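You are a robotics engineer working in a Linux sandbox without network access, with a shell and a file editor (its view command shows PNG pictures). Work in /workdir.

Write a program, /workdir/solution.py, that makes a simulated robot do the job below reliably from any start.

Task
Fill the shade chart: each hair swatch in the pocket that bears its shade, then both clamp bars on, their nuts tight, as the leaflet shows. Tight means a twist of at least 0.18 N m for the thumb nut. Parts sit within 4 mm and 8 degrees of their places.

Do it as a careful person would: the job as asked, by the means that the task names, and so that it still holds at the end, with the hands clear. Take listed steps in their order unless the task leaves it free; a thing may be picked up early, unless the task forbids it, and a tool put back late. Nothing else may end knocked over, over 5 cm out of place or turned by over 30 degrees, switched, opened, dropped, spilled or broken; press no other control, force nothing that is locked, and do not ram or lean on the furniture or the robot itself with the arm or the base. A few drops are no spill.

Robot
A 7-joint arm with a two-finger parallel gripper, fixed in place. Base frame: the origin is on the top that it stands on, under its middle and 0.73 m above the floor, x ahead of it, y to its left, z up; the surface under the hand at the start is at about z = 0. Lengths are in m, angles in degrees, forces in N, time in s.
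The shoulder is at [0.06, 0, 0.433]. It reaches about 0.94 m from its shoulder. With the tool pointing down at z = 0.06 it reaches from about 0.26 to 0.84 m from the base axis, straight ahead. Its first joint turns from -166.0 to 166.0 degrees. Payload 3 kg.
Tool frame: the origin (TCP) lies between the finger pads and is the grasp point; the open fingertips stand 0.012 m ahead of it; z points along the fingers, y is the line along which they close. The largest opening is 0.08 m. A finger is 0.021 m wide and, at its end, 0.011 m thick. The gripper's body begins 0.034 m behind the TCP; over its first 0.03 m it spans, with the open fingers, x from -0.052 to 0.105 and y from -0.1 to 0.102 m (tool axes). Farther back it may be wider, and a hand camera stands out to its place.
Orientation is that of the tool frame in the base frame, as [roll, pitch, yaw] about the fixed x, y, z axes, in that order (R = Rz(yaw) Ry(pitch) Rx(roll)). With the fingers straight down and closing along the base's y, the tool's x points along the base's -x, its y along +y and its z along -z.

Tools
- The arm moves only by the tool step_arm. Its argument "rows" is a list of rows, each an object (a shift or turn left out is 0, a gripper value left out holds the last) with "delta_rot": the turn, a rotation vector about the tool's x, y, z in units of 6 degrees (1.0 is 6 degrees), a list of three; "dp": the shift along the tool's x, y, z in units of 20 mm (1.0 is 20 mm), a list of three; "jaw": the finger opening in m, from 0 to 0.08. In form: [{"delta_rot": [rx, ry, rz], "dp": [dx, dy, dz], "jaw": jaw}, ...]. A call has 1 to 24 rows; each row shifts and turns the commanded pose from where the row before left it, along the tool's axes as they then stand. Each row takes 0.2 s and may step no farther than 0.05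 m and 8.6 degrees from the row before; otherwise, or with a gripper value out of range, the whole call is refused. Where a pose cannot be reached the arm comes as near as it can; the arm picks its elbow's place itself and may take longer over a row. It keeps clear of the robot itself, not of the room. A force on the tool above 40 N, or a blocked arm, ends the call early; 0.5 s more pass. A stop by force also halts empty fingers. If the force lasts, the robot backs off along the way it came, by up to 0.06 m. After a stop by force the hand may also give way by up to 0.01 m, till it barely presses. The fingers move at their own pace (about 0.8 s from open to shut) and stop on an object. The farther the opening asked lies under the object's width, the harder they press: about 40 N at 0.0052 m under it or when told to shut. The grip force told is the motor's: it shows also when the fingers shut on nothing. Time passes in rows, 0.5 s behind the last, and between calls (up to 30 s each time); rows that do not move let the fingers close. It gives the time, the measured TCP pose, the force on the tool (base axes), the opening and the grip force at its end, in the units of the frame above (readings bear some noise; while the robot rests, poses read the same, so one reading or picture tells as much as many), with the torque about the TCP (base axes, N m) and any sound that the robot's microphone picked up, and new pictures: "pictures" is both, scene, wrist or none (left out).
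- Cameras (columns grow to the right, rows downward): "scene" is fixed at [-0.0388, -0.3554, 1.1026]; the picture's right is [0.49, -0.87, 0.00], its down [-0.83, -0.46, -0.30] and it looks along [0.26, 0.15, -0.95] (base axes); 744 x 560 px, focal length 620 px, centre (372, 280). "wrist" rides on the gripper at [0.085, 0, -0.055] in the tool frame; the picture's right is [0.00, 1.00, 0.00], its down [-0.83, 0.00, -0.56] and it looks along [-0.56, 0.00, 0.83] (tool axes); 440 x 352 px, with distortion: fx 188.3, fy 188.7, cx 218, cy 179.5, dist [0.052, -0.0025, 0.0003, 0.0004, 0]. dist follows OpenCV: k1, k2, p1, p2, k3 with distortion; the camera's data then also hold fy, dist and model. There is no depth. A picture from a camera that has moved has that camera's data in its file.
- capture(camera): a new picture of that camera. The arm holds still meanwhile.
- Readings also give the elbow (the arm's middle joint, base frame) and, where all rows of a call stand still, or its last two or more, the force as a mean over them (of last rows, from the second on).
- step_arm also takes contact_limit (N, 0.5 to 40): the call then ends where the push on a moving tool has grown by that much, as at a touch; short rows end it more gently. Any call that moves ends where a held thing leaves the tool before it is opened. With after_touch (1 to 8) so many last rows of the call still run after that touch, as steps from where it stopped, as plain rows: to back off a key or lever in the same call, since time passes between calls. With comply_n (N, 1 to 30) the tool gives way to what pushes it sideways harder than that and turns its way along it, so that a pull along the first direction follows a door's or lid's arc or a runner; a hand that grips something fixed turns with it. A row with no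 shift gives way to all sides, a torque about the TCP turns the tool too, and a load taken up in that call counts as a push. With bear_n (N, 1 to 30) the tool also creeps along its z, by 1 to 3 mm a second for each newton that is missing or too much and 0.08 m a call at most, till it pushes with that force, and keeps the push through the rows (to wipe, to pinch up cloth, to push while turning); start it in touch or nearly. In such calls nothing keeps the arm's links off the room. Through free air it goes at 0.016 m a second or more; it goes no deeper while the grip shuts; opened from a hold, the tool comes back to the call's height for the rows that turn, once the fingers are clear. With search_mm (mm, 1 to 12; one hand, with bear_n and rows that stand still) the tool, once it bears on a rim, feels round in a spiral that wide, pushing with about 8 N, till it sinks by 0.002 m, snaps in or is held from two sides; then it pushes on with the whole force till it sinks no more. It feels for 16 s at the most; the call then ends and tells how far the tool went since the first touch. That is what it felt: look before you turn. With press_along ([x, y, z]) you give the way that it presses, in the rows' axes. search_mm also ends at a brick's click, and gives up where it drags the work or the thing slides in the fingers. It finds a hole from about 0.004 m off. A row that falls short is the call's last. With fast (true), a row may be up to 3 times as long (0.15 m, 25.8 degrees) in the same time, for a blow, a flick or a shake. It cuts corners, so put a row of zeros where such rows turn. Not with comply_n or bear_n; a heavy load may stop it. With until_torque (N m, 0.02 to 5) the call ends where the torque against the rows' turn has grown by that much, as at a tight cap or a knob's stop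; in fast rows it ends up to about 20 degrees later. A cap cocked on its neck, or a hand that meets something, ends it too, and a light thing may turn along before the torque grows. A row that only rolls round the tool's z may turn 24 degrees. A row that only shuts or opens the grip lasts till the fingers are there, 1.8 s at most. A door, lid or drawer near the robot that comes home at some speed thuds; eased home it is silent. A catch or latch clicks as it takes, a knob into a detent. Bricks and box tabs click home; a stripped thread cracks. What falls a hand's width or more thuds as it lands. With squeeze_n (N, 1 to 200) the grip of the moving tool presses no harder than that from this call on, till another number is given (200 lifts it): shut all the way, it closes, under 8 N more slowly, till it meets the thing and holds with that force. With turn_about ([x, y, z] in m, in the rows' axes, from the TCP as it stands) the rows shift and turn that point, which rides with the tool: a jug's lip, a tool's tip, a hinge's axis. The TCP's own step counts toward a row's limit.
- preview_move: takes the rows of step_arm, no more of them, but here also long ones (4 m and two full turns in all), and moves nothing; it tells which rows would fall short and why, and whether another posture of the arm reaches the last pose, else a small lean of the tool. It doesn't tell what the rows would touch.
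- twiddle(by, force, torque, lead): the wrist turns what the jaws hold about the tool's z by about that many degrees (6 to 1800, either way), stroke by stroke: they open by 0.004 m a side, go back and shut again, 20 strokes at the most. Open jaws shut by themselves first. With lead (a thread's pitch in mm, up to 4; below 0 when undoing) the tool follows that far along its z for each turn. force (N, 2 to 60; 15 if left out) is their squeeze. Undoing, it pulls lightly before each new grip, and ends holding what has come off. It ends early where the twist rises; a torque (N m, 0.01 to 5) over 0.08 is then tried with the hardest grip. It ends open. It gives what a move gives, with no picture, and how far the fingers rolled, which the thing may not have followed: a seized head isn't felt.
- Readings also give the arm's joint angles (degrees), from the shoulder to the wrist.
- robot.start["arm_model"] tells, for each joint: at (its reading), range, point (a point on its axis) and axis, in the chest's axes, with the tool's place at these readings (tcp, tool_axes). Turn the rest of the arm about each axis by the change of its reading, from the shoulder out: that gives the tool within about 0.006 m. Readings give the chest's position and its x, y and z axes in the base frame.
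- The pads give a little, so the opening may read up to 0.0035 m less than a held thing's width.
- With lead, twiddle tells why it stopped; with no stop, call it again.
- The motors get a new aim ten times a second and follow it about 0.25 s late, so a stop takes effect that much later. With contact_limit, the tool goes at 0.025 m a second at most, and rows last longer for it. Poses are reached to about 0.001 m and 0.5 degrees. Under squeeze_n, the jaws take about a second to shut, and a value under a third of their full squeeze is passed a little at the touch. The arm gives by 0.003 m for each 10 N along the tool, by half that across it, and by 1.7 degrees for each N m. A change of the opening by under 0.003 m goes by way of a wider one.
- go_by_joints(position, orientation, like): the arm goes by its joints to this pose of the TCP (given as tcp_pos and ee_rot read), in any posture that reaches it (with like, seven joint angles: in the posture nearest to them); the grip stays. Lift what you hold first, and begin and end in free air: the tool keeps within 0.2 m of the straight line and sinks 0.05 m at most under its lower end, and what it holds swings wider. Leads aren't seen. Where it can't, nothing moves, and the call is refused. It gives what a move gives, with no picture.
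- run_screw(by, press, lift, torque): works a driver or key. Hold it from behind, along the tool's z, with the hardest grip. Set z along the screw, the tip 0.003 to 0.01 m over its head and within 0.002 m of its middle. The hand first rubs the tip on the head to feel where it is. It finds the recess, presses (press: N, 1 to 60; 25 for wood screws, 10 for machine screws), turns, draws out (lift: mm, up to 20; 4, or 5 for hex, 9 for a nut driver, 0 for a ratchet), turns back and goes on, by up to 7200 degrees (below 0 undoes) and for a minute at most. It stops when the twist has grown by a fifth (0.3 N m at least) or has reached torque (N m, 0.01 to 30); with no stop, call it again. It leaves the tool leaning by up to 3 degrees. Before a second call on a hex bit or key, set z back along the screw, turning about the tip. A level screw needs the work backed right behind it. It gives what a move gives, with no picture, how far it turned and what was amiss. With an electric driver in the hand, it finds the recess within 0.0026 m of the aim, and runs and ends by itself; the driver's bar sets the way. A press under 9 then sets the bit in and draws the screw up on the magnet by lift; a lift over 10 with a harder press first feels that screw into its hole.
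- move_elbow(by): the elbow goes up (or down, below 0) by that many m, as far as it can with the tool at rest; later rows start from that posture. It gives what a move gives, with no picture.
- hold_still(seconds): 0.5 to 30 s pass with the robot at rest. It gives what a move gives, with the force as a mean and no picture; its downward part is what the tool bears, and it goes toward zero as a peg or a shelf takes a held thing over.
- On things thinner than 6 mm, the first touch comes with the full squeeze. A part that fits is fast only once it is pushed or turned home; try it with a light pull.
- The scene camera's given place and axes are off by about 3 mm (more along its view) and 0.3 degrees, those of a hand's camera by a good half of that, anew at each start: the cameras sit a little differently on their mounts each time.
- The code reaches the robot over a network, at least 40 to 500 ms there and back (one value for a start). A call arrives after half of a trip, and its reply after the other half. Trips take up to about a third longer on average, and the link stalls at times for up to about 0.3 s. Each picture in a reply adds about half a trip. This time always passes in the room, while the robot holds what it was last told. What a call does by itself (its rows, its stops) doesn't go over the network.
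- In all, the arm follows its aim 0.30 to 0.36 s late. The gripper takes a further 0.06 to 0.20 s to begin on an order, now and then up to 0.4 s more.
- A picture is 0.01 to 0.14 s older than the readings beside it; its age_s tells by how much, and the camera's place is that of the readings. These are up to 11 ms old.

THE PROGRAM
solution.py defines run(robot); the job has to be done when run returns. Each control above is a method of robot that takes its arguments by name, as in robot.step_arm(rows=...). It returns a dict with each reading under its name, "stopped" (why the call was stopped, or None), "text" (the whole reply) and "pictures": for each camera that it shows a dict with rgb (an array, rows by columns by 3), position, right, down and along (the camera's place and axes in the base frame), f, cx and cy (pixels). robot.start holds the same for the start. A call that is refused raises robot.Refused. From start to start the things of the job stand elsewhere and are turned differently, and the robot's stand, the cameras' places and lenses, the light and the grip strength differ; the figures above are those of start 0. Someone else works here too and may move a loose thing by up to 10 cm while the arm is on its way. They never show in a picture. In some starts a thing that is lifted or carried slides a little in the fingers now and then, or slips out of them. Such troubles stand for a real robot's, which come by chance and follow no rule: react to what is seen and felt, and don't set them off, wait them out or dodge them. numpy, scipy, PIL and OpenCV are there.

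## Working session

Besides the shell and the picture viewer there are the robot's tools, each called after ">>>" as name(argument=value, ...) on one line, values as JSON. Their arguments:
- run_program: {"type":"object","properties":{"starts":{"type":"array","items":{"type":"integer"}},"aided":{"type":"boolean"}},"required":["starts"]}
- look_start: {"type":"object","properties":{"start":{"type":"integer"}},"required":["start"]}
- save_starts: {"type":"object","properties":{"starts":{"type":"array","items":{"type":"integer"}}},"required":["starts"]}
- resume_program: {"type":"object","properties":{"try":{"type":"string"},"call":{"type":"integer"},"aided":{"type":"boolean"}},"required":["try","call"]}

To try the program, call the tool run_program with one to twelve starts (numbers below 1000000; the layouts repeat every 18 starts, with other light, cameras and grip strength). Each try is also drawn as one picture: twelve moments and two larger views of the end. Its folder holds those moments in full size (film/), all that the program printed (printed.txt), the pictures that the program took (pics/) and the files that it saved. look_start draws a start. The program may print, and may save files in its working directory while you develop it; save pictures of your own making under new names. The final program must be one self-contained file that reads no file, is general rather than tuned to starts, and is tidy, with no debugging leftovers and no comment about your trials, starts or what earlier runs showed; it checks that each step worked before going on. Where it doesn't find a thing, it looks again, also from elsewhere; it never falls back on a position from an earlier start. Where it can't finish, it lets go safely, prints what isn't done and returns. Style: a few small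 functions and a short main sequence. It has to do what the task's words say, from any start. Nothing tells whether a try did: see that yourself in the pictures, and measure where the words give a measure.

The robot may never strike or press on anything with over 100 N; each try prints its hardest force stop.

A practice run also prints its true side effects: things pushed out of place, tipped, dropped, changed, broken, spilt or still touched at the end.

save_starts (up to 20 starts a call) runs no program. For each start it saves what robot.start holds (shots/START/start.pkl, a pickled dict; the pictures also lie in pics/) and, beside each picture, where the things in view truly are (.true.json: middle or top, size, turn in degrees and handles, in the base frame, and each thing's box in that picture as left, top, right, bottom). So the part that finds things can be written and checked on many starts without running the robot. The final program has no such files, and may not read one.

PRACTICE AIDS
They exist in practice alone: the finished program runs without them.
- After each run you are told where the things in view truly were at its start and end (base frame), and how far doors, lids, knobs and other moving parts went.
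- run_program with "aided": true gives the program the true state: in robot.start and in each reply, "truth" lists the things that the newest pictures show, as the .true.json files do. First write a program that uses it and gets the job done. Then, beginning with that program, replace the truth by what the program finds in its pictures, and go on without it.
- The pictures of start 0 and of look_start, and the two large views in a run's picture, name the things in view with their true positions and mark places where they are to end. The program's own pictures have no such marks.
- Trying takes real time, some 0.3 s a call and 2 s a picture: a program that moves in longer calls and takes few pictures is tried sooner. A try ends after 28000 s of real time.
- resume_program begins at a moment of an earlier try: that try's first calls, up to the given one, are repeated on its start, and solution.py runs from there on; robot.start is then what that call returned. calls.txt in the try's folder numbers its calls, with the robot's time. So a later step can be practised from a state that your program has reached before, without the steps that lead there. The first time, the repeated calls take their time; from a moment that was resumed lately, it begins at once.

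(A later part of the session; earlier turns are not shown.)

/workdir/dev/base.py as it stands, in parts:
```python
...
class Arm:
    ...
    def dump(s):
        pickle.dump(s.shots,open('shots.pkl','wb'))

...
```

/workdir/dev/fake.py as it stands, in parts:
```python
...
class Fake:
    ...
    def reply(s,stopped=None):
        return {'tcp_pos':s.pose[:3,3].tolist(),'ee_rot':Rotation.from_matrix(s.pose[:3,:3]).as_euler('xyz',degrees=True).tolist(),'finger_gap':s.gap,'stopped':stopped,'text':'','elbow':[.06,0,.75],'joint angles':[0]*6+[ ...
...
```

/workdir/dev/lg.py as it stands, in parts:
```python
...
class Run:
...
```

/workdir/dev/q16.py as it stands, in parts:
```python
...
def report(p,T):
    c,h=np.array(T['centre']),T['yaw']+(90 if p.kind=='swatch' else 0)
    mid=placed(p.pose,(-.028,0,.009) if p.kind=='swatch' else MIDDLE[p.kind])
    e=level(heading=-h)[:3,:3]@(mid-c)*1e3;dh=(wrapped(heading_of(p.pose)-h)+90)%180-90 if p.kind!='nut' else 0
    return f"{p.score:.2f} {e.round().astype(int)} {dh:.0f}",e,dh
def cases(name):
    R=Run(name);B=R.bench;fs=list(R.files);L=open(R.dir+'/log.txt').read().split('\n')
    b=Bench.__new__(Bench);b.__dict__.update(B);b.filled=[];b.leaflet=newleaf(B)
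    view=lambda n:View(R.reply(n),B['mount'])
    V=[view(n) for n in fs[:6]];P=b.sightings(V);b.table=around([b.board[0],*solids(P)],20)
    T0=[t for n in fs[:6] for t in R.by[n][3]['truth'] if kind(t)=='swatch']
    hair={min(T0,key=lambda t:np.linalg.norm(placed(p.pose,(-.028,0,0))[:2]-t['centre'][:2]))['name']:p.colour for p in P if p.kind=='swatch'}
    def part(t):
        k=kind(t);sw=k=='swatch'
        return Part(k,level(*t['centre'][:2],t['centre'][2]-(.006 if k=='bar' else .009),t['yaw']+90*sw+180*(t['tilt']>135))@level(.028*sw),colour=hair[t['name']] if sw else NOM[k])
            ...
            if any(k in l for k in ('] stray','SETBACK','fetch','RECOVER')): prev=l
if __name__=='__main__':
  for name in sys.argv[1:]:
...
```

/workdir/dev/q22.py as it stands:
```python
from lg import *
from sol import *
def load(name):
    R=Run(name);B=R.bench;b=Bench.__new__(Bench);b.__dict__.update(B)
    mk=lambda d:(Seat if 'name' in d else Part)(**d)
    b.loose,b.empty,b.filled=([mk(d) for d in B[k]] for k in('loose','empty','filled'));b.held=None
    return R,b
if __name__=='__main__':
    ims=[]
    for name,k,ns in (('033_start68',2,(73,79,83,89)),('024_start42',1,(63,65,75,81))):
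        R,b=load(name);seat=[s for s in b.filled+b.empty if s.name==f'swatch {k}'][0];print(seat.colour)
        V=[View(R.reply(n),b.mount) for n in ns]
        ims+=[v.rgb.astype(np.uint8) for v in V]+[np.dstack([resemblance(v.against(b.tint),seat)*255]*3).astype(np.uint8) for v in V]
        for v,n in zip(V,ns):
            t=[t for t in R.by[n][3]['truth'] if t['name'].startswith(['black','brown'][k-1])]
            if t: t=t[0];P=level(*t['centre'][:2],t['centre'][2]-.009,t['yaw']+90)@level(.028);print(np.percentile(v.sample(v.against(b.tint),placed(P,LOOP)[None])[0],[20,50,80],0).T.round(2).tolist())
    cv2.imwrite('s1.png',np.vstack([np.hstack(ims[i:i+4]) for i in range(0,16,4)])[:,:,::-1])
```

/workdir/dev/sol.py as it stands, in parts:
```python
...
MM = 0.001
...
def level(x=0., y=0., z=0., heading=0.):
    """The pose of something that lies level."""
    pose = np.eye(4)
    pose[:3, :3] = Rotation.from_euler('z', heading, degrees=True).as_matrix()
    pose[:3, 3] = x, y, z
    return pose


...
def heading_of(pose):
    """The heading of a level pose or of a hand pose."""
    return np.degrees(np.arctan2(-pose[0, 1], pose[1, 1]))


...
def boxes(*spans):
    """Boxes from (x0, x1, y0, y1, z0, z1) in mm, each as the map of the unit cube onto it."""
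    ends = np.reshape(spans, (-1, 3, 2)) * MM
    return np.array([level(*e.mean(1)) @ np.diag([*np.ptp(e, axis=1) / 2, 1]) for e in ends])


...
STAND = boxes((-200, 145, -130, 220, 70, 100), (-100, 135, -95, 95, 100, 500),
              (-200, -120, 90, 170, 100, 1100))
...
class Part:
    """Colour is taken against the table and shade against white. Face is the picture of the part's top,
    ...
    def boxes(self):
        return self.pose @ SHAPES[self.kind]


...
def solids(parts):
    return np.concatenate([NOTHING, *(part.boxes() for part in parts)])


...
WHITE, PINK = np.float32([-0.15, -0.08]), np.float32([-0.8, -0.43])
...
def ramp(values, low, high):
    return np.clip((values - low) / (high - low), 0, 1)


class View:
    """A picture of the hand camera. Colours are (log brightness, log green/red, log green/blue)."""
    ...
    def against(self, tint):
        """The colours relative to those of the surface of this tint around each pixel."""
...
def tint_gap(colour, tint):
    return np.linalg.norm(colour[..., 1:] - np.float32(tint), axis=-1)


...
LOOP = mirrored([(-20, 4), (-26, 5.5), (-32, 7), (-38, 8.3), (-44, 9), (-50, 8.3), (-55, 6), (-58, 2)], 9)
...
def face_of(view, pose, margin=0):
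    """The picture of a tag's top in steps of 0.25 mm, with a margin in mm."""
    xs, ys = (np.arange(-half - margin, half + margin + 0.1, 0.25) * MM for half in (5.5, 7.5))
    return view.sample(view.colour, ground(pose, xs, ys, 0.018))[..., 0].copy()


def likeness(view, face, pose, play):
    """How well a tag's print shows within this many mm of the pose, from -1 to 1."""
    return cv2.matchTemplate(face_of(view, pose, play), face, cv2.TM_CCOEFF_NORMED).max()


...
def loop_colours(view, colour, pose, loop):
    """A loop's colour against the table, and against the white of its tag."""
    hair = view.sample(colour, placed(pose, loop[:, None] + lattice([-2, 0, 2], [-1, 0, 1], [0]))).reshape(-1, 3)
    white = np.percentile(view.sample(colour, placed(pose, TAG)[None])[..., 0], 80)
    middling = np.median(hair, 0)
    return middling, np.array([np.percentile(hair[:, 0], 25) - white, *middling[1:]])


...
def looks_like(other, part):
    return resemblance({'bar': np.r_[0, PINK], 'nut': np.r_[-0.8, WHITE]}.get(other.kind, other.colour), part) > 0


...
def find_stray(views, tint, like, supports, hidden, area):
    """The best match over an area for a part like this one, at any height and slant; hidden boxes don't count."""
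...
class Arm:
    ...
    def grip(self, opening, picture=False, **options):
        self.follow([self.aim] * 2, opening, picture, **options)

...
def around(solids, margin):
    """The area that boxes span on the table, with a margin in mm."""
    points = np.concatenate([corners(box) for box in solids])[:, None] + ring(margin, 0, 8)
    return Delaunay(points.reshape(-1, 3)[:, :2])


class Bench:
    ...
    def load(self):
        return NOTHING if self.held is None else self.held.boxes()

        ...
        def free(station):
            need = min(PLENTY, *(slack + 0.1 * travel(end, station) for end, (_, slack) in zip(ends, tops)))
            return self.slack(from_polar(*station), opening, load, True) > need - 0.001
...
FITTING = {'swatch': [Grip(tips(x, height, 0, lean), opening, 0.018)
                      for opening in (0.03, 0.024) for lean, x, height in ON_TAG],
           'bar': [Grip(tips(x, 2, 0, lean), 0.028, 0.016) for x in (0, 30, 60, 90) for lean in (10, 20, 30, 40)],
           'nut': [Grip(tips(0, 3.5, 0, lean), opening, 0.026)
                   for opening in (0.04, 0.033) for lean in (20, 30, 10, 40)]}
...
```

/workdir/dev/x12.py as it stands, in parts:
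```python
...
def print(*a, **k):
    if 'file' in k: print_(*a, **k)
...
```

View /workdir/dev/s1.png

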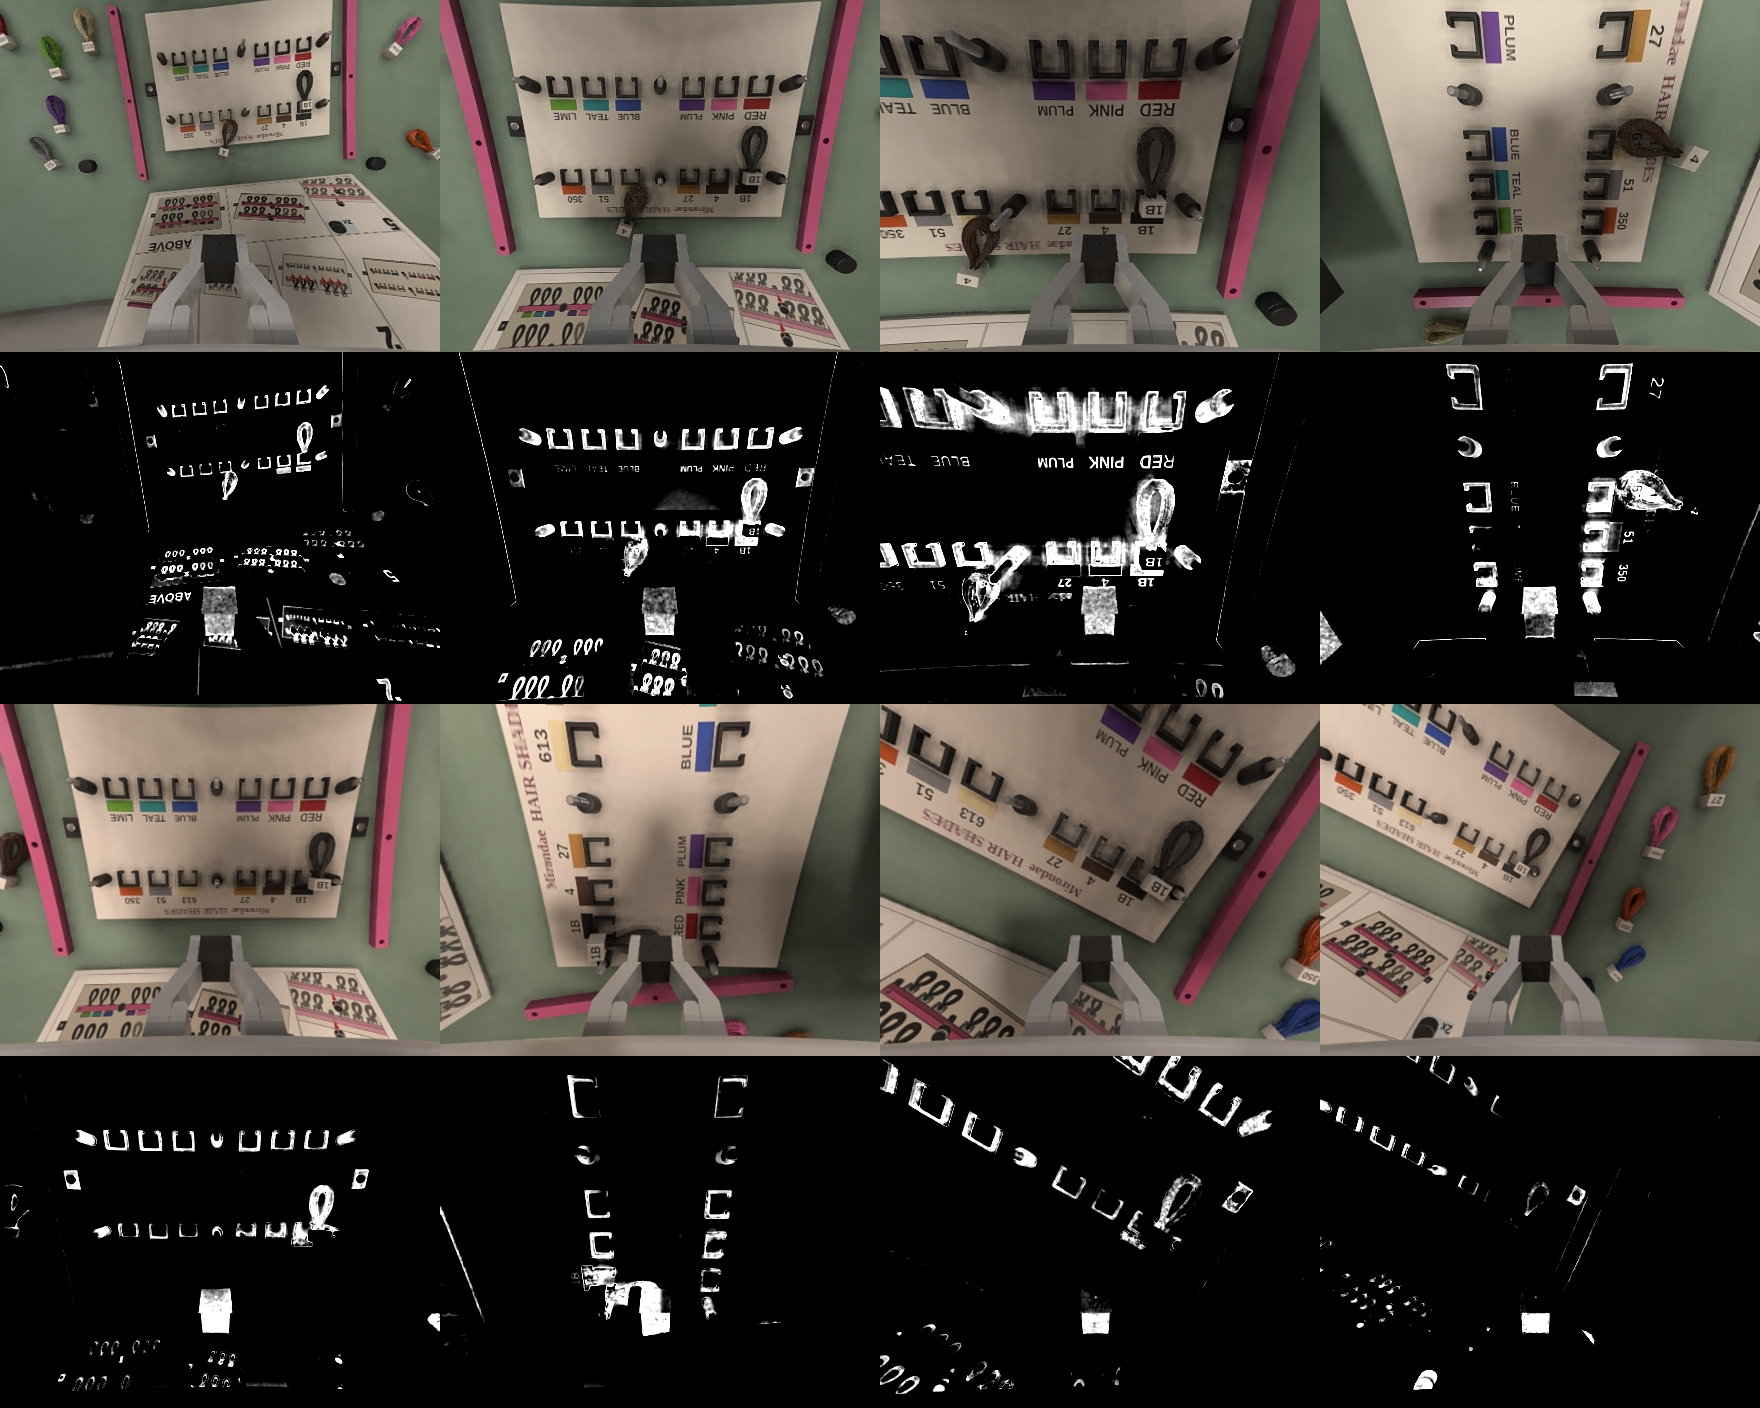

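```bash
cd /workdir/dev; cat > q23.py <<'E'
"""collects the stray cases of all stress runs into cases.pkl"""
from q16 import *
import glob
def close_colour(name,b,T):
    R=Run(name)
    for l in open(R.dir+'/log.txt'):
        if '] seen swatch' in l and f"'{T['name']}'" in l:
            n=max(k for k in R.files if k<=int(l[1:5]));v=View(R.reply(n),b.mount)
            t=[t for t in R.by[n][3]['truth'] if t['name']==T['name']]
            if not t or t[0]['tilt']>3: continue
            P=level(*t[0]['centre'][:2],0,t[0]['yaw']+90)@level(.028)
            return loop_colours(v,v.against(b.tint),P,LOOP)[0]
out=[]
for d in sorted(glob.glob('../runs/02[124]_*')+glob.glob('../runs/033_*')):
    name=d.split('/')[-1]
    try:
        for b,T,like,others,far,close in cases(name):
            if like.kind!='swatch' or T['name'].split()[0] not in 'black brown cream grey gold': continue
            if sum(c['name']==name and c['T']['name']==T['name'] and np.linalg.norm(np.array(c['T']['centre'])-T['centre'])<.003 for c in out): continue
            rep=lambda v:dict(pictures={'wrist':v.lens},tool=v.tool,free=v.free.astype(np.uint8))
            out.append(dict(name=name,T=T,like=like,near=close_colour(name,b,T),others=others,far=[rep(v) for v in far],close=[rep(v) for v in close],
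                tint=b.tint,mount=b.mount,board=b.board,chart=b.chart,leaflet=b.leaflet,table=b.table.points))
            print(name,T['name'][:6],T['centre'],T['tilt'],like.colour,out[-1]['near'],len(far),len(close),flush=True)
    except Exception as e: print(name,'ERR',repr(e)[:80])
pickle.dump(out,open('cases.pkl','wb'))
E
time python q23.py
```

```text
021_start18 ERR FileNotFoundError(2, 'No such file or directory')
021_start28 ERR FileNotFoundError(2, 'No such file or directory')
022_start18 cream  [0.322, -0.047, 0.019] 0 [ 0.09 -0.2   0.11] [ 0.44 -0.22  0.16] 12 4
022_start18 cream  [0.325, -0.043, 0.019] 0 [ 0.09 -0.2   0.11] [ 0.44 -0.22  0.16] 12 4
022_start19 gold h [0.313, -0.056, 0.019] 0 [-0.35 -0.41  0.39] [-0.17 -0.45  0.52] 12 4
022_start19 grey h [0.303, 0.009, 0.019] 0 [-0.18 -0.12 -0.13] [ 0.23 -0.14 -0.15] 12 4
022_start20 black  [0.19, -0.11, 0.017] 174 [-0.84 -0.12 -0.08] [-0.07 -0.16 -0.11] 12 0
022_start20 brown  [0.321, -0.286, 0.009] 0 [-0.53 -0.28 -0.01] [-0.32 -0.34 -0.  ] 12 4
022_start20 brown  [0.368, -0.415, 0.009] 0 [-0.53 -0.28 -0.01] [-0.32 -0.34 -0.  ] 12 4
022_start21 gold h [0.252, -0.159, 0.026] 90 [-0.22 -0.42  0.4 ] [-0.1  -0.44  0.47] 12 4
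022_start21 grey h [0.326, -0.136, 0.019] 0 [-0.22 -0.13 -0.14] [ 0.22 -0.15 -0.15] 12 4
022_start21 cream  [0.339, -0.062, 0.019] 0 [ 0.11 -0.2   0.13] [ 0.03 -0.24  0.19] 12 4
022_start21 gold h [0.077, -0.321, 0.013] 90 [-0.22 -0.42  0.4 ] [-0.1  -0.44  0.47] 12 4
022_start21 gold h [0.394, 0.166, 0.009] 0 [-0.22 -0.42  0.4 ] [-0.1  -0.44  0.47] 12 4
022_start22 gold h [0.147, -0.179, 0.01] 158 [-0.29 -0.4   0.38] [ 0.02 -0.43  0.46] 12 1
022_start24 grey h [0.283, -0.111, 0.023] 90 [-0.1  -0.12 -0.13] [ 0.25 -0.14 -0.14] 12 4
022_start28 cream  [0.302, -0.097, 0.019] 0 [ 0.06 -0.2   0.12] [ 0.46 -0.23  0.16] 12 4
022_start28 black  [0.348, -0.009, 0.02] 169 [-0.8  -0.11 -0.09] [-0.01 -0.17 -0.14] 12 3
022_start28 brown  [0.396, 0.165, 0.009] 0 [-0.76 -0.3   0.01] [-0.55 -0.34 -0.02] 12 4
022_start28 black  [0.334, -0.008, 0.017] 174 [-0.8  -0.11 -0.09] [-0.01 -0.17 -0.14] 12 3
022_start28 black  [0.316, -0.025, 0.017] 174 [-0.8  -0.11 -0.09] [-0.01 -0.17 -0.14] 12 3
022_start28 brown  [0.337, 0.098, 0.012] 18 [-0.76 -0.3   0.01] [-0.55 -0.34 -0.02] 12 4
022_start34 cream  [0.245, 0.231, 0.031] 0 [ 0.14 -0.2   0.13] [ 0.38 -0.22  0.16] 12 4
022_start34 black  [0.294, 0.418, 0.007] 174 [-0.88 -0.14 -0.1 ] [-0.4  -0.16 -0.12] 12 0
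022_start7 brown  [0.243, -0.028, 0.023] 6 [-0.68 -0.24 -0.  ] [-0.48 -0.34 -0.02] 12 0
024_start28 gold h [0.338, 0.046, 0.019] 0 [-0.39 -0.44  0.44] [-0.13 -0.48  0.5 ] 12 4
024_start28 cream  [0.295, -0.184, 0.019] 0 [ 0.1  -0.2   0.11] [ 0.43 -0.23  0.16] 12 4
024_start39 cream  [0.214, -0.241, 0.019] 0 [ 0.12 -0.2   0.12] [ 0.42 -0.22  0.14] 12 4
024_start41 black  [0.36, -0.001, 0.024] 12 [-0.99 -0.18 -0.1 ] [-0.33 -0.18 -0.13] 12 4
024_start41 gold h [0.348, 0.088, 0.009] 161 [-0.32 -0.4   0.36] [-0.06 -0.47  0.48] 12 4
024_start41 ERR ValueError("invalid literal for int() with base 10: ' Fil'")
024_start42 black  [0.36, 0.097, 0.023] 8 [-0.92 -0.14 -0.06] [-0.66 -0.15 -0.11] 12 4
024_start44 ERR ValueError("invalid literal for int() with base 10: ' Fil'")
024_start45 gold h [0.348, 0.146, 0.012] 170 [-0.3  -0.41  0.37] [-0.14 -0.47  0.51] 12 4
024_start45 grey h [0.379, -0.134, 0.023] 90 [-0.22 -0.12 -0.13] [ 0.47 -0.13 -0.15] 12 3
024_start45 grey h [0.341, -0.315, 0.013] 90 [-0.22 -0.12 -0.13] [ 0.47 -0.13 -0.15] 12 3
024_start52 black  [0.221, 0.296, 0.017] 174 [-0.84 -0.13 -0.09] [-0.25 -0.15 -0.12] 12 4
024_start52 cream  [0.329, 0.078, 0.019] 0 [ 0.11 -0.2   0.13] [ 0.41 -0.22  0.17] 12 4
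033_start43 ERR ValueError("invalid literal for int() with base 10: ' Fil'")
033_start44 ERR ValueError("invalid literal for int() with base 10: ' Fil'")
033_start66 brown  [0.332, -0.128, 0.022] 15 [-0.88 -0.35  0.05] [-0.57 -0.38 -0.  ] 12 4
033_start68 brown  [0.396, -0.077, 0.021] 8 [-0.68 -0.27 -0.02] [-0.44 -0.36  0.01] 12 4
033_start68 cream  [0.317, -0.093, 0.023] 6 [ 0.05 -0.2   0.13] [ 0.45 -0.22  0.15] 12 4
033_start69 grey h [0.319, -0.535, 0.009] 0 [-0.17 -0.12 -0.13] [ 0.1  -0.13 -0.14] 12 4
033_start69 black  [0.323, 0.189, 0.009] 0 [-0.86 -0.14 -0.07] [-0.4  -0.17 -0.11] 12 4
033_start71 black  [0.389, 0.078, 0.017] 173 [-0.97 -0.14 -0.1 ] [-0.65 -0.16 -0.13] 12 4
033_start71 brown  [0.351, -0.064, 0.024] 12 [-0.83 -0.28  0.02] [-0.39 -0.37 -0.  ] 12 4
033_start71 cream  [0.329, -0.158, 0.023] 9 [ 0.13 -0.19  0.1 ] [ 0.51 -0.22  0.15] 12 4
033_start71 brown  [0.313, 0.196, 0.009] 0 [-0.83 -0.28  0.02] [-0.39 -0.37 -0.  ] 12 4
real	5m30.242s
user	5m34.656s
sys	0m11.756s
```

```bash
cd /workdir/dev; cat > q24.py <<'E'
"""variants of the stray finder on cases.pkl"""
import sys,pickle,os
os.environ['OMP_NUM_THREADS']='1'
import sol
from sol import *
from q16 import report
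cv2.setNumThreads(1)
def view(d,mount):
    v=View.__new__(View);v.lens=d['pictures']['wrist'];v.tool,v.mount=d['tool'],mount;v.eye=(v.tool@mount)[:3,3];v.rgb=v.lens['rgb'].astype(np.float32)
    log=np.log(cv2.GaussianBlur(v.rgb,(0,0),.6)+4);v.colour=np.dstack([log.mean(2),log[...,1]-log[...,0],log[...,1]-log[...,2]]);v.free=d['free'].astype(np.float32)
    return v
def res(allow,base=.12):
    def resemblance(colour,part):
        if part.kind!='swatch': return _res(colour,part)
        gap=colour-part.colour
        if part.colour[0]<-.5: gap[...,0]=np.maximum(gap[...,0]-allow,0)
        gap=np.linalg.norm(gap*(.25,1,1),axis=-1)
        return ramp(gap/(base+.25*tint_gap(part.colour,WHITE)),1.2,.6).astype(np.float32)
    return resemblance
_res=sol.resemblance
def go(var,kinds):
    rows=[]
    for c in pickle.load(open('cases.pkl','rb')):
        T=c['T'];nm=T['name'].split()[0]
        if nm not in kinds: continue
        like=replace(c['like'])
        if 'n' in var: like.colour=np.r_[like.colour[0],c['near'][1:]]
        if 'm' in var: like.colour=np.r_[.7*like.colour[0]+.3*c['near'][0],c['near'][1:]]
        sol.resemblance=res(.25 if 'a' in var else 0,.1 if 't' in var else .12)
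        far,close=([view(d,c['mount']) for d in c[k]] for k in('far','close'))
        sup=np.concatenate([c['board'],solids(c['others'])]);hid=np.concatenate([c['leaflet'],STAND,solids(o for o in c['others'] if looks_like(o,like))])
        if 'h' in var and looks_like(Part('nut',None),like): hid=np.concatenate([hid,c['board'][4:]])
        table=Delaunay(c['table'])
        f=find_stray(far,c['tint'],like,sup,hid,table);ok=np.linalg.norm(report(f,T)[1][:2])<40
        g=find_stray(far+close,c['tint'],like,sup,hid,around((f if ok else like).boxes(),40))
        big=like.pose@boxes((-70,10,-20,20,-5,26))
        w=find_stray(far,c['tint'],like,np.concatenate([sup]),np.concatenate([hid,big]),table)
        r,e,dh=report(g,T);bad=np.abs(e[:2]).max()>4.5 or abs(e[2]-(3 if T['tilt']>135 else -1))>4.5 or 12<abs(dh)<(80 if T['tilt']==90 else 99)
        rows.append(f"{nm[:3]}{c['name'][9:]:2s} {f.score:.2f}{' ' if ok else 'M'}{g.score:.2f}{'B' if bad else ' '}{w.score:.2f}")
    open(f'v_{var}.txt','w').write(var.ljust(20)+'\n'+'\n'.join(rows)+'\n')
if __name__=='__main__':
    for var in sys.argv[2:]: go(var,sys.argv[1].split(','))
E
(python q24.py black,brown 0 na & python q24.py black,brown n nah; wait); paste v_0.txt v_n.txt v_na.txt v_nah.txt
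```

```text
0                   	n                   	na                  	nah                 
bla20 0.70 0.75 0.28	bla20 0.83 0.87 0.44	bla20 0.85 0.88 0.49	bla20 0.85 0.88 0.49
bro20 0.49 0.35 0.45	bro20 0.73 0.56 0.30	bro20 0.75 0.70 0.31	bro20 0.75 0.70 0.31
bro20 0.46 0.77 0.45	bro20 0.44 0.83 0.32	bro20 0.45 0.83 0.34	bro20 0.45 0.83 0.34
bla28 0.60 0.64 0.30	bla28 0.79 0.84 0.49	bla28 0.79 0.84 0.52	bla28 0.79 0.84 0.49
bro28 0.57 0.62B0.30	bro28 0.56 0.66 0.29	bro28 0.59 0.80 0.29	bro28 0.59 0.80 0.32
bla28 0.60 0.67 0.39	bla28 0.82 0.87 0.50	bla28 0.82 0.85 0.51	bla28 0.82 0.85 0.51
bla28 0.53 0.57 0.26	bla28 0.73 0.78 0.48	bla28 0.72 0.76 0.51	bla28 0.72 0.76 0.51
bro28 0.55 0.44 0.29	bro28 0.57 0.44 0.27	bro28 0.63 0.58 0.30	bro28 0.63 0.58 0.30
bla34 0.63 0.68 0.39	bla34 0.67 0.72 0.44	bla34 0.72 0.76 0.49	bla34 0.72 0.76 0.49
bro7  0.46 0.49B0.40	bro7  0.75 0.79 0.32	bro7  0.80 0.83 0.35	bro7  0.80 0.83 0.35
bla41 0.67 0.62 0.32	bla41 0.65 0.59 0.30	bla41 0.74 0.77 0.34	bla41 0.74 0.77 0.33
bla42 0.54 0.36 0.25	bla42 0.58 0.42 0.28	bla42 0.74 0.73 0.34	bla42 0.74 0.73 0.34
bla52 0.64 0.47 0.44	bla52 0.69 0.54 0.45	bla52 0.81 0.85 0.49	bla52 0.81 0.85 0.49
bro66 0.67 0.73 0.32	bro66 0.70 0.76 0.31	bro66 0.81 0.88 0.34	bro66 0.81 0.88 0.34
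bro68 0.40M0.38B0.40	bro68 0.71 0.75 0.29	bro68 0.70 0.78 0.31	bro68 0.70 0.78 0.31
bla69 0.65 0.65 0.27	bla69 0.51 0.53 0.38	bla69 0.56 0.73 0.42	bla69 0.56 0.73 0.43
bla71 0.52 0.42 0.28	bla71 0.44 0.43 0.36	bla71 0.62 0.73 0.43	bla71 0.65 0.76 0.42
bro71 0.55 0.60 0.30	bro71 0.75 0.78 0.32	bro71 0.79 0.82 0.33	bro71 0.79 0.82 0.33
bro71 0.64 0.51 0.33	bro71 0.56 0.67 0.30	bro71 0.58 0.79 0.31	bro71 0.58 0.79 0.31
```

```bash
cd /workdir/dev; (python q24.py cream,grey,gold 0 & python q24.py cream,grey,gold n; wait); paste v_0.txt v_n.txt; grep -h -B1 "\] fetch" ../runs/0{24,32,33}_*/log.txt | grep "stray" | awk '{s=($5=="swatch"||$4=="swatch")?"sw":"other"; print}' | sed 's/.*stray //' | awk '{print $1,$2,$3}' | sort -k3 -n | awk '{printf "%s%s:%.2f ",$1,$2,$3}'
```

```text
0                   	n                   
cre18 0.58M0.55B0.58	cre18 0.54 0.56B0.46
cre18 0.65 0.70 0.59	cre18 0.71 0.78 0.45
gol19 0.83 0.89 0.46	gol19 0.67 0.72 0.41
gre19 0.57 0.48B0.42	gre19 0.62 0.53B0.43
gol21 0.53 0.60 0.42	gol21 0.57 0.61B0.43
gre21 0.69 0.78 0.46	gre21 0.71 0.80 0.37
cre21 0.79 0.84 0.52	cre21 0.84 0.90 0.39
gol21 0.55 0.89 0.30	gol21 0.53 0.89 0.29
gol21 0.67 0.90 0.39	gol21 0.61 0.86 0.38
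gol22 0.77 0.84B0.43	gol22 0.73 0.78 0.42
gre24 0.68 0.72 0.54	gre24 0.71 0.76 0.55
cre28 0.81 0.83 0.55	cre28 0.86 0.88 0.50
cre34 0.71 0.78 0.59	cre34 0.77 0.83 0.50
gol28 0.71 0.74 0.46	gol28 0.61 0.65 0.43
cre28 0.79 0.80 0.52	cre28 0.88 0.85 0.47
cre39 0.83 0.80 0.58	cre39 0.85 0.81 0.47
gol41 0.68 0.75 0.45	gol41 0.67 0.72 0.43
gol45 0.66 0.46 0.42	gol45 0.62 0.55 0.40
gre45 0.67 0.68 0.40	gre45 0.69 0.71 0.40
gre45 0.59 0.85 0.45	gre45 0.60 0.85 0.45
cre52 0.65 0.70 0.59	cre52 0.67 0.73 0.45
cre68 0.80 0.84 0.21	cre68 0.83 0.88 0.21
gre69 0.42M0.38B0.42	gre69 0.43M0.39B0.43
cre71 0.77 0.78 0.42	cre71 0.84 0.86 0.30
swatch2:0.32 swatch2:0.33 swatch2:0.34 swatch2:0.36 swatch2:0.38 swatch2:0.41 swatch1:0.42 swatch1:0.43 swatch8:0.43 swatch3:0.47 swatch1:0.47 nearnut:0.50 swatch2:0.51 swatch9:0.58 swatch2:0.59 swatch1:0.60 swatch9:0.62 swatch7:0.63 swatch7:0.64 swatch9:0.64 swatch10:0.64 swatch9:0.64 nearnut:0.65 nearnut:0.65 swatch9:0.65 swatch9:0.65 swatch1:0.65 swatch9:0.65 swatch5:0.66 swatch11:0.67 swatch4:0.70 swatch7:0.70 swatch7:0.70 swatch12:0.71 swatch8:0.72 swatch11:0.72 swatch6:0.73 swatch11:0.73 swatch2:0.74 swatch3:0.75 swatch7:0.75 nearnut:0.76 swatch12:0.76 swatch3:0.76 swatch5:0.77 swatch6:0.77 swatch4:0.78 swatch12:0.78 swatch7:0.79 swatch10:0.79 swatch4:0.80 swatch10:0.80 swatch10:0.80 swatch4:0.80 swatch7:0.80 farbar:0.80 swatch10:0.81 swatch10:0.81 swatch10:0.81 swatch10:0.81 swatch10:0.82 swatch6:0.82 swatch10:0.83 swatch10:0.83 swatch10:0.83 swatch10:0.83 farbar:0.83 swatch10:0.83 swatch10:0.83 swatch8:0.84 swatch5:0.84 swatch4:0.84 swatch9:0.84 nearnut:0.85 nearbar:0.85 swatch6:0.86 nearbar:0.86 nearbar:0.87 swatch9:0.87 farbar:0.87 nearnut:0.88 nearbar:0.88 farnut:0.88 farbar:0.88 swatch7:0.88 swatch6:0.88 swatch6:0.89 nearbar:0.89 nearbar:0.89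 farbar:0.89 farnut:0.89 nearbar:0.90 farbar:0.90 nearbar:0.90 farbar:0.92 farnut:0.94 nearbar:0.94 
```

```bash
cd /workdir/dev; cat > q25.py <<'E'
from q22 import *
import re
for d in sorted(glob.glob('../runs/032_*')+glob.glob('../runs/033_start6*')+glob.glob('../runs/033_start7*')):
    R,b=load(d.split('/')[-1]);L=open(R.dir+'/log.txt').read().split('\n');faces={};last=0
    for l in L:
        if '===== ' in l: name=l.split('===== ')[1]
        if '] slide' in l and 'None' not in l.split('slide')[1][:6]: grip=int(l[1:5]),float(l.split('slide')[1].split()[0])
        if '] grip ' in l and name.startswith('sw'): g=FITTING['swatch'][int(l.split('grip')[1].split()[0])]
        if '] sits' in l:
            v=View(R.reply(grip[0]),b.mount)
            lying=level(*v.tool[:2,3],0,heading_of(v.tool))@level(-g.pose[0,3]+grip[1]*MM)
            faces[name]=face_of(v,lying);last=int(l[1:5])
        if '] gone' in l: end=int(l[1:5]);break
    V=[View(R.reply(n),b.mount) for n in R.files if last<n<=end]
    seats=sorted([s for s in b.filled if s.kind=='swatch'],key=lambda s:int(s.name.split()[1]))
    V0=[View(R.reply(n),b.mount) for n in list(R.files)[6:12]]
    sc=lambda V,s,k=-1:sorted(likeness(v,faces[s.name],s.pose,2.5) for v in V)[k]
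    print(d[-2:],' '.join(f'{sc(V,s)*100:.0f}' for s in seats),'| 2nd',' '.join(f'{sc(V,s,-2)*100:.0f}' for s in seats),'| empty',' '.join(f'{sc(V0,s)*100:.0f}' for s in seats))
E
python q25.py
```

```text
54 92 93 91 95 93 87 62 80 94 91 90 87 | 2nd 86 92 87 90 90 76 54 75 93 90 87 82 | empty 27 34 52 37 36 29 39 42 51 47 31 46
55 90 92 96 90 91 89 90 78 94 79 79 88 | 2nd 85 90 93 88 88 80 78 71 92 78 77 87 | empty 21 40 45 31 35 33 31 50 53 49 33 37
56 88 93 93 95 92 88 91 90 81 89 53 77 | 2nd 83 89 88 90 91 74 86 87 80 87 49 77 | empty 41 35 46 35 36 30 28 50 62 50 52 62
57 89 92 95 89 89 80 92 83 89 83 90 91 | 2nd 82 92 92 87 88 73 84 81 87 83 87 87 | empty 22 41 46 42 36 37 32 47 48 53 26 44
58 93 94 96 91 92 91 95 90 87 89 88 91 | 2nd 86 91 94 89 90 83 92 87 84 88 84 87 | empty 27 36 38 37 33 26 22 33 51 44 29 32
59 89 88 94 94 84 81 91 83 88 76 93 84 | 2nd 85 88 89 91 84 74 82 81 87 75 88 79 | empty 25 38 49 34 41 39 26 42 54 50 32 45
60 87 90 97 87 92 88 88 96 88 92 92 95 | 2nd 81 88 93 86 87 77 77 89 88 86 84 90 | empty 23 39 46 41 37 39 42 34 62 53 33 42
61 95 93 93 94 93 90 88 81 85 93 88 92 | 2nd 92 89 91 90 91 83 79 72 85 93 86 86 | empty 25 32 46 39 34 32 36 42 45 42 31 35
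62 88 90 93 91 89 86 94 94 84 91 86 88 | 2nd 82 87 91 86 86 76 81 82 81 91 80 83 | empty 24 35 45 40 35 32 29 45 61 48 38 44
63 93 91 93 88 90 88 87 93 80 87 89 89 | 2nd 89 90 91 88 86 77 75 83 74 82 85 88 | empty 33 41 34 39 36 38 39 42 54 51 36 47
64 91 93 95 90 86 83 92 84 68 91 88 94 | 2nd 88 92 92 82 84 76 87 73 67 90 87 90 | empty 22 35 45 32 32 39 28 39 60 44 45 35
65 88 84 96 86 86 81 78 89 81 84 87 90 | 2nd 79 78 91 84 84 68 69 78 80 82 82 84 | empty 29 54 47 40 38 35 36 51 62 55 33 50
66 91 90 92 94 88 88 90 79 61 81 79 75 | 2nd 87 88 89 89 87 77 85 75 57 79 74 69 | empty 22 40 45 29 38 35 29 48 61 51 25 50
67 89 84 95 87 82 83 77 83 66 91 81 82 | 2nd 81 82 89 85 82 73 61 69 61 89 81 82 | empty 25 49 45 50 48 40 50 45 64 52 26 40
68 23 94 95 93 91 88 95 93 95 92 91 89 | 2nd 19 93 92 89 90 81 89 82 93 91 87 85 | empty 25 33 44 38 34 30 28 31 45 47 34 35
69 88 94 96 96 90 87 86 77 82 91 94 84 | 2nd 82 91 92 89 88 76 77 70 80 91 90 80 | empty 26 34 45 32 38 31 31 48 59 49 28 45
70 93 91 97 87 92 92 80 85 86 84 91 86 | 2nd 88 88 93 82 91 83 74 82 80 83 87 82 | empty 26 33 40 42 31 33 45 48 60 52 26 49
71 82 94 90 95 91 87 88 66 90 85 90 90 | 2nd 73 91 87 88 90 74 80 60 90 85 86 86 | empty 27 37 45 34 41 37 33 44 58 54 24 41
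```

```bash
cd /workdir/dev; wc -l src/*.py; cat build.sh; cat ed.py; cat src/a_model.py
```

```text
  178 src/a_model.py
  529 src/b_vision.py
  198 src/c_motion.py
  246 src/d_bench.py
  461 src/e_job.py
 1612 total
cd /workdir/dev; cat src/*.py dbg.py > sol.py; cp sol.py ../solution.py; cat src/*.py | grep -v '#DBG' > final.py
def sub(f, a, b, n=1):
    f='/workdir/dev/src/'+f
    s = open(f).read()
    assert s.count(a) >= 1, (f, a)
    assert n == 0 or s.count(a) == n, (f, a, s.count(a))
    open(f, 'w').write(s.replace(a, b))
def cut(f, a, b, new):
    f='/workdir/dev/src/'+f
    s = open(f).read()
    i = s.index(a); j = len(s) if b is None else s.index(b, i)
    open(f, 'w').write(s[:i] + new + s[j:])
A,B,C,D,E='a_model.py b_vision.py c_motion.py d_bench.py e_job.py'.split()
"""Fills the hair shade chart: twelve swatches, two clamp bars, two thumb nuts.

Poses are 4 x 4 matrices in the base frame, lengths are in m and angles in degrees. A part's own
frame stands on its underside: in the middle of a swatch's tag with the loop along -x, in the
middle of a bar with x along it, on the axis of a nut. The chart's frame stands on the table
between its two rows, with x away from the robot.
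"""
import itertools
from contextlib import suppress
from dataclasses import dataclass, replace
from functools import partial

import cv2
import numpy as np
from scipy.ndimage import gaussian_filter, gaussian_filter1d, map_coordinates, maximum_filter
from scipy.optimize import least_squares
from scipy.spatial import Delaunay
from scipy.spatial.transform import Rotation

MM = 0.001


# ---------------------------------------------------------------- poses and boxes

def level(x=0., y=0., z=0., heading=0.):
    """The pose of something that lies level."""
    pose = np.eye(4)
    pose[:3, :3] = Rotation.from_euler('z', heading, degrees=True).as_matrix()
    pose[:3, 3] = x, y, z
    return pose


def twist(shift=(0, 0, 0), turn=(0, 0, 0)):
    """The pose made by a shift and a rotation vector."""
    pose = level(*shift)
    pose[:3, :3] = Rotation.from_rotvec(turn, degrees=True).as_matrix()
    return pose


def hand_pose(x, y, z, heading, lean=0.):
    """Fingers down, the camera looking along the heading, the wrist leaning that way too."""
    return level(x, y, z, heading) @ twist(turn=(0, 180 + lean, 0))


def raised(pose, height):
    return level(z=height) @ pose


def heading_of(pose):
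    """The heading of a level pose or of a hand pose."""
    return np.degrees(np.arctan2(-pose[0, 1], pose[1, 1]))


def turn_of(pose):
    return Rotation.from_matrix(pose[:3, :3]).as_rotvec(degrees=True)


def between(first, second):
    """The second pose in the frame of the first."""
    return np.linalg.inv(first) @ second


def apart(first, second):
    return np.linalg.norm(first[:2, 3] - second[:2, 3])


def wrapped(angle):
    return (angle + 180) % 360 - 180


def placed(pose, points):
    return np.asarray(points) @ pose[:3, :3].T + pose[:3, 3]


def lattice(xs, ys, zs):
    """All points with these coordinates in mm."""
    return np.stack(np.meshgrid(xs, ys, zs, indexing='ij'), -1).reshape(-1, 3) * MM


def boxes(*spans):
    """Boxes from (x0, x1, y0, y1, z0, z1) in mm, each as the map of the unit cube onto it."""
    ends = np.reshape(spans, (-1, 3, 2)) * MM
    return np.array([level(*e.mean(1)) @ np.diag([*np.ptp(e, axis=1) / 2, 1]) for e in ends])


def corners(box):
    return placed(box, list(itertools.product((-1, 1), repeat=3)))


def clearance(first, second):
    """The least gap between two sets of boxes, by separating axes; below 0 they overlap."""
    first, second = first.reshape(-1, 4, 4), second.reshape(-1, 4, 4)
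    radius = [np.linalg.norm(b[:, :3, :3], axis=(1, 2)) for b in (first, second)]
    offset = first[:, None, :3, 3] - second[None, :, :3, 3]
    i, j = np.nonzero(np.linalg.norm(offset, axis=2) < radius[0][:, None] + radius[1] + 0.05)
    if not len(i):
        return 0.05
    a, b = first[i, :3, :3].swapaxes(1, 2), second[j, :3, :3].swapaxes(1, 2)
    axes = np.concatenate([a, b, np.cross(a[:, :, None], b[:, None]).reshape(-1, 9, 3)], 1)
    axes /= np.linalg.norm(axes, axis=2, keepdims=True) + 1e-15
    reach = np.abs(axes @ np.concatenate([a, b], 1).swapaxes(1, 2)).sum(2)
    gaps = np.abs(axes @ offset[i, j, :, None])[..., 0] - reach
    return np.where(reach > 1e-4, gaps, -1).max(1).min()


# ---------------------------------------------------------------- the things of the job

ROWS = (52.5, -52.5)
POCKETS = [(x + 0.4, y) for x in ROWS for y in (114, 76, 38, -38, -76, -114)]
PINS = (143.5, -143.5)
BOARD = (-128.6, 109.8, -164, 164, 0, 10)
CHART = boxes(BOARD, (-21, 1, -185, 185, 0, 5),
              *[(x - 10, x + 10, -127, 127, 10, 16) for x in ROWS],
              *[(x - 6.5, x + 6.5, y - 6.5, y + 6.5, 10, 29) for x in ROWS for y in (0, *PINS)],
              *[(x - 3, x + 3, y - 3, y + 3, 29, 43 if y else 53) for x in ROWS for y in (0, *PINS)])
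LEAFLET = np.concatenate([twist(turn=(0, lean, 0)) @ boxes((-3, 3, -212, 212, 0, length))
                          for lean, length in ((20, 283), (30, 310), (90, 195))])
SHAPES = {'swatch': boxes((-7, 7, -9, 9, 0, 18), (-25, -7, -7, 7, 0, 13), (-63, -25, -13, 13, 0, 14)),
          'bar': boxes((-153, 153, -8, 8, 0, 12)),
          'nut': boxes((-13, 13, -13, 13, 0, 18))}

TABLE = boxes((-900, 900, -900, 900, -50, 0))
CLUTTER = boxes((-900, 900, -900, 900, -50, 22))
NOTHING = np.zeros((0, 4, 4))

SHOULDER = np.array([0.06, 0., 0.433])
MID_ROLL, ROLL_RANGE = 45, 153
STAND = boxes((-200, 145, -130, 220, 70, 100), (-100, 135, -95, 95, 100, 500),
              (-200, -120, 90, 170, 100, 1100))
HAND = np.concatenate([boxes((-24, 24, -102, 102, -60, -35), (-34, 34, -102, 102, -160, -60),
                             (-55, 55, -55, 55, -300, -105), (30, 85, -7, 7, -105, -62)),
                       twist((0.085, 0, -0.055), (0, -34, 0)) @ boxes((-13, 13, -13, 13, -25, 1))])


def forearm(pose):
    """The box round the forearm, which bulges to the left, when the hand is at this pose and the elbow is up."""
    back = placed(pose, (0, 0, -0.207))
    x, y, z = back - SHOULDER
    slope = np.arccos(min((np.linalg.norm([x, y, z]) - 0.04) / 0.72, 1)) - np.arctan2(z, np.hypot(x, y))
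    frame = level(*back, np.degrees(np.arctan2(y, x))) @ twist(turn=(0, np.degrees(slope), 0))
    side = np.cross(frame[:3, 0], pose[:3, 2])
    toward = np.cross(side, pose[:3, 2]) / (np.linalg.norm(side) + 1e-9)
    return level(*0.088 * toward) @ frame @ boxes((-260, 55, -75, 150, -60, 60))


def fingers(opening):
    inner = opening / MM / 2
    return boxes(*[(-10.5, 10.5, *sorted((side * inner, side * (inner + thick))), *reach)
                   for side in (-1, 1) for thick, reach in ((13, (-4, 12)), (25, (-34, -4)))])


@dataclass(eq=False)
class Part:
    """Colour is taken against the table and shade against white. Face is the picture of the part's top,
    quarters are the quarter turns that would set it upright."""
    kind: str
    pose: np.ndarray
    score: float = 0.
    colour: np.ndarray = None
    shade: np.ndarray = None
    face: np.ndarray = None
    quarters: int = 0

    def boxes(self):
        return self.pose @ SHAPES[self.kind]


@dataclass(eq=False)
class Seat(Part):
    """The place on the chart for a part of this kind and shade."""
    name: str = ''
    setbacks: int = 0


def solids(parts):
    return np.concatenate([NOTHING, *(part.boxes() for part in parts)])
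```

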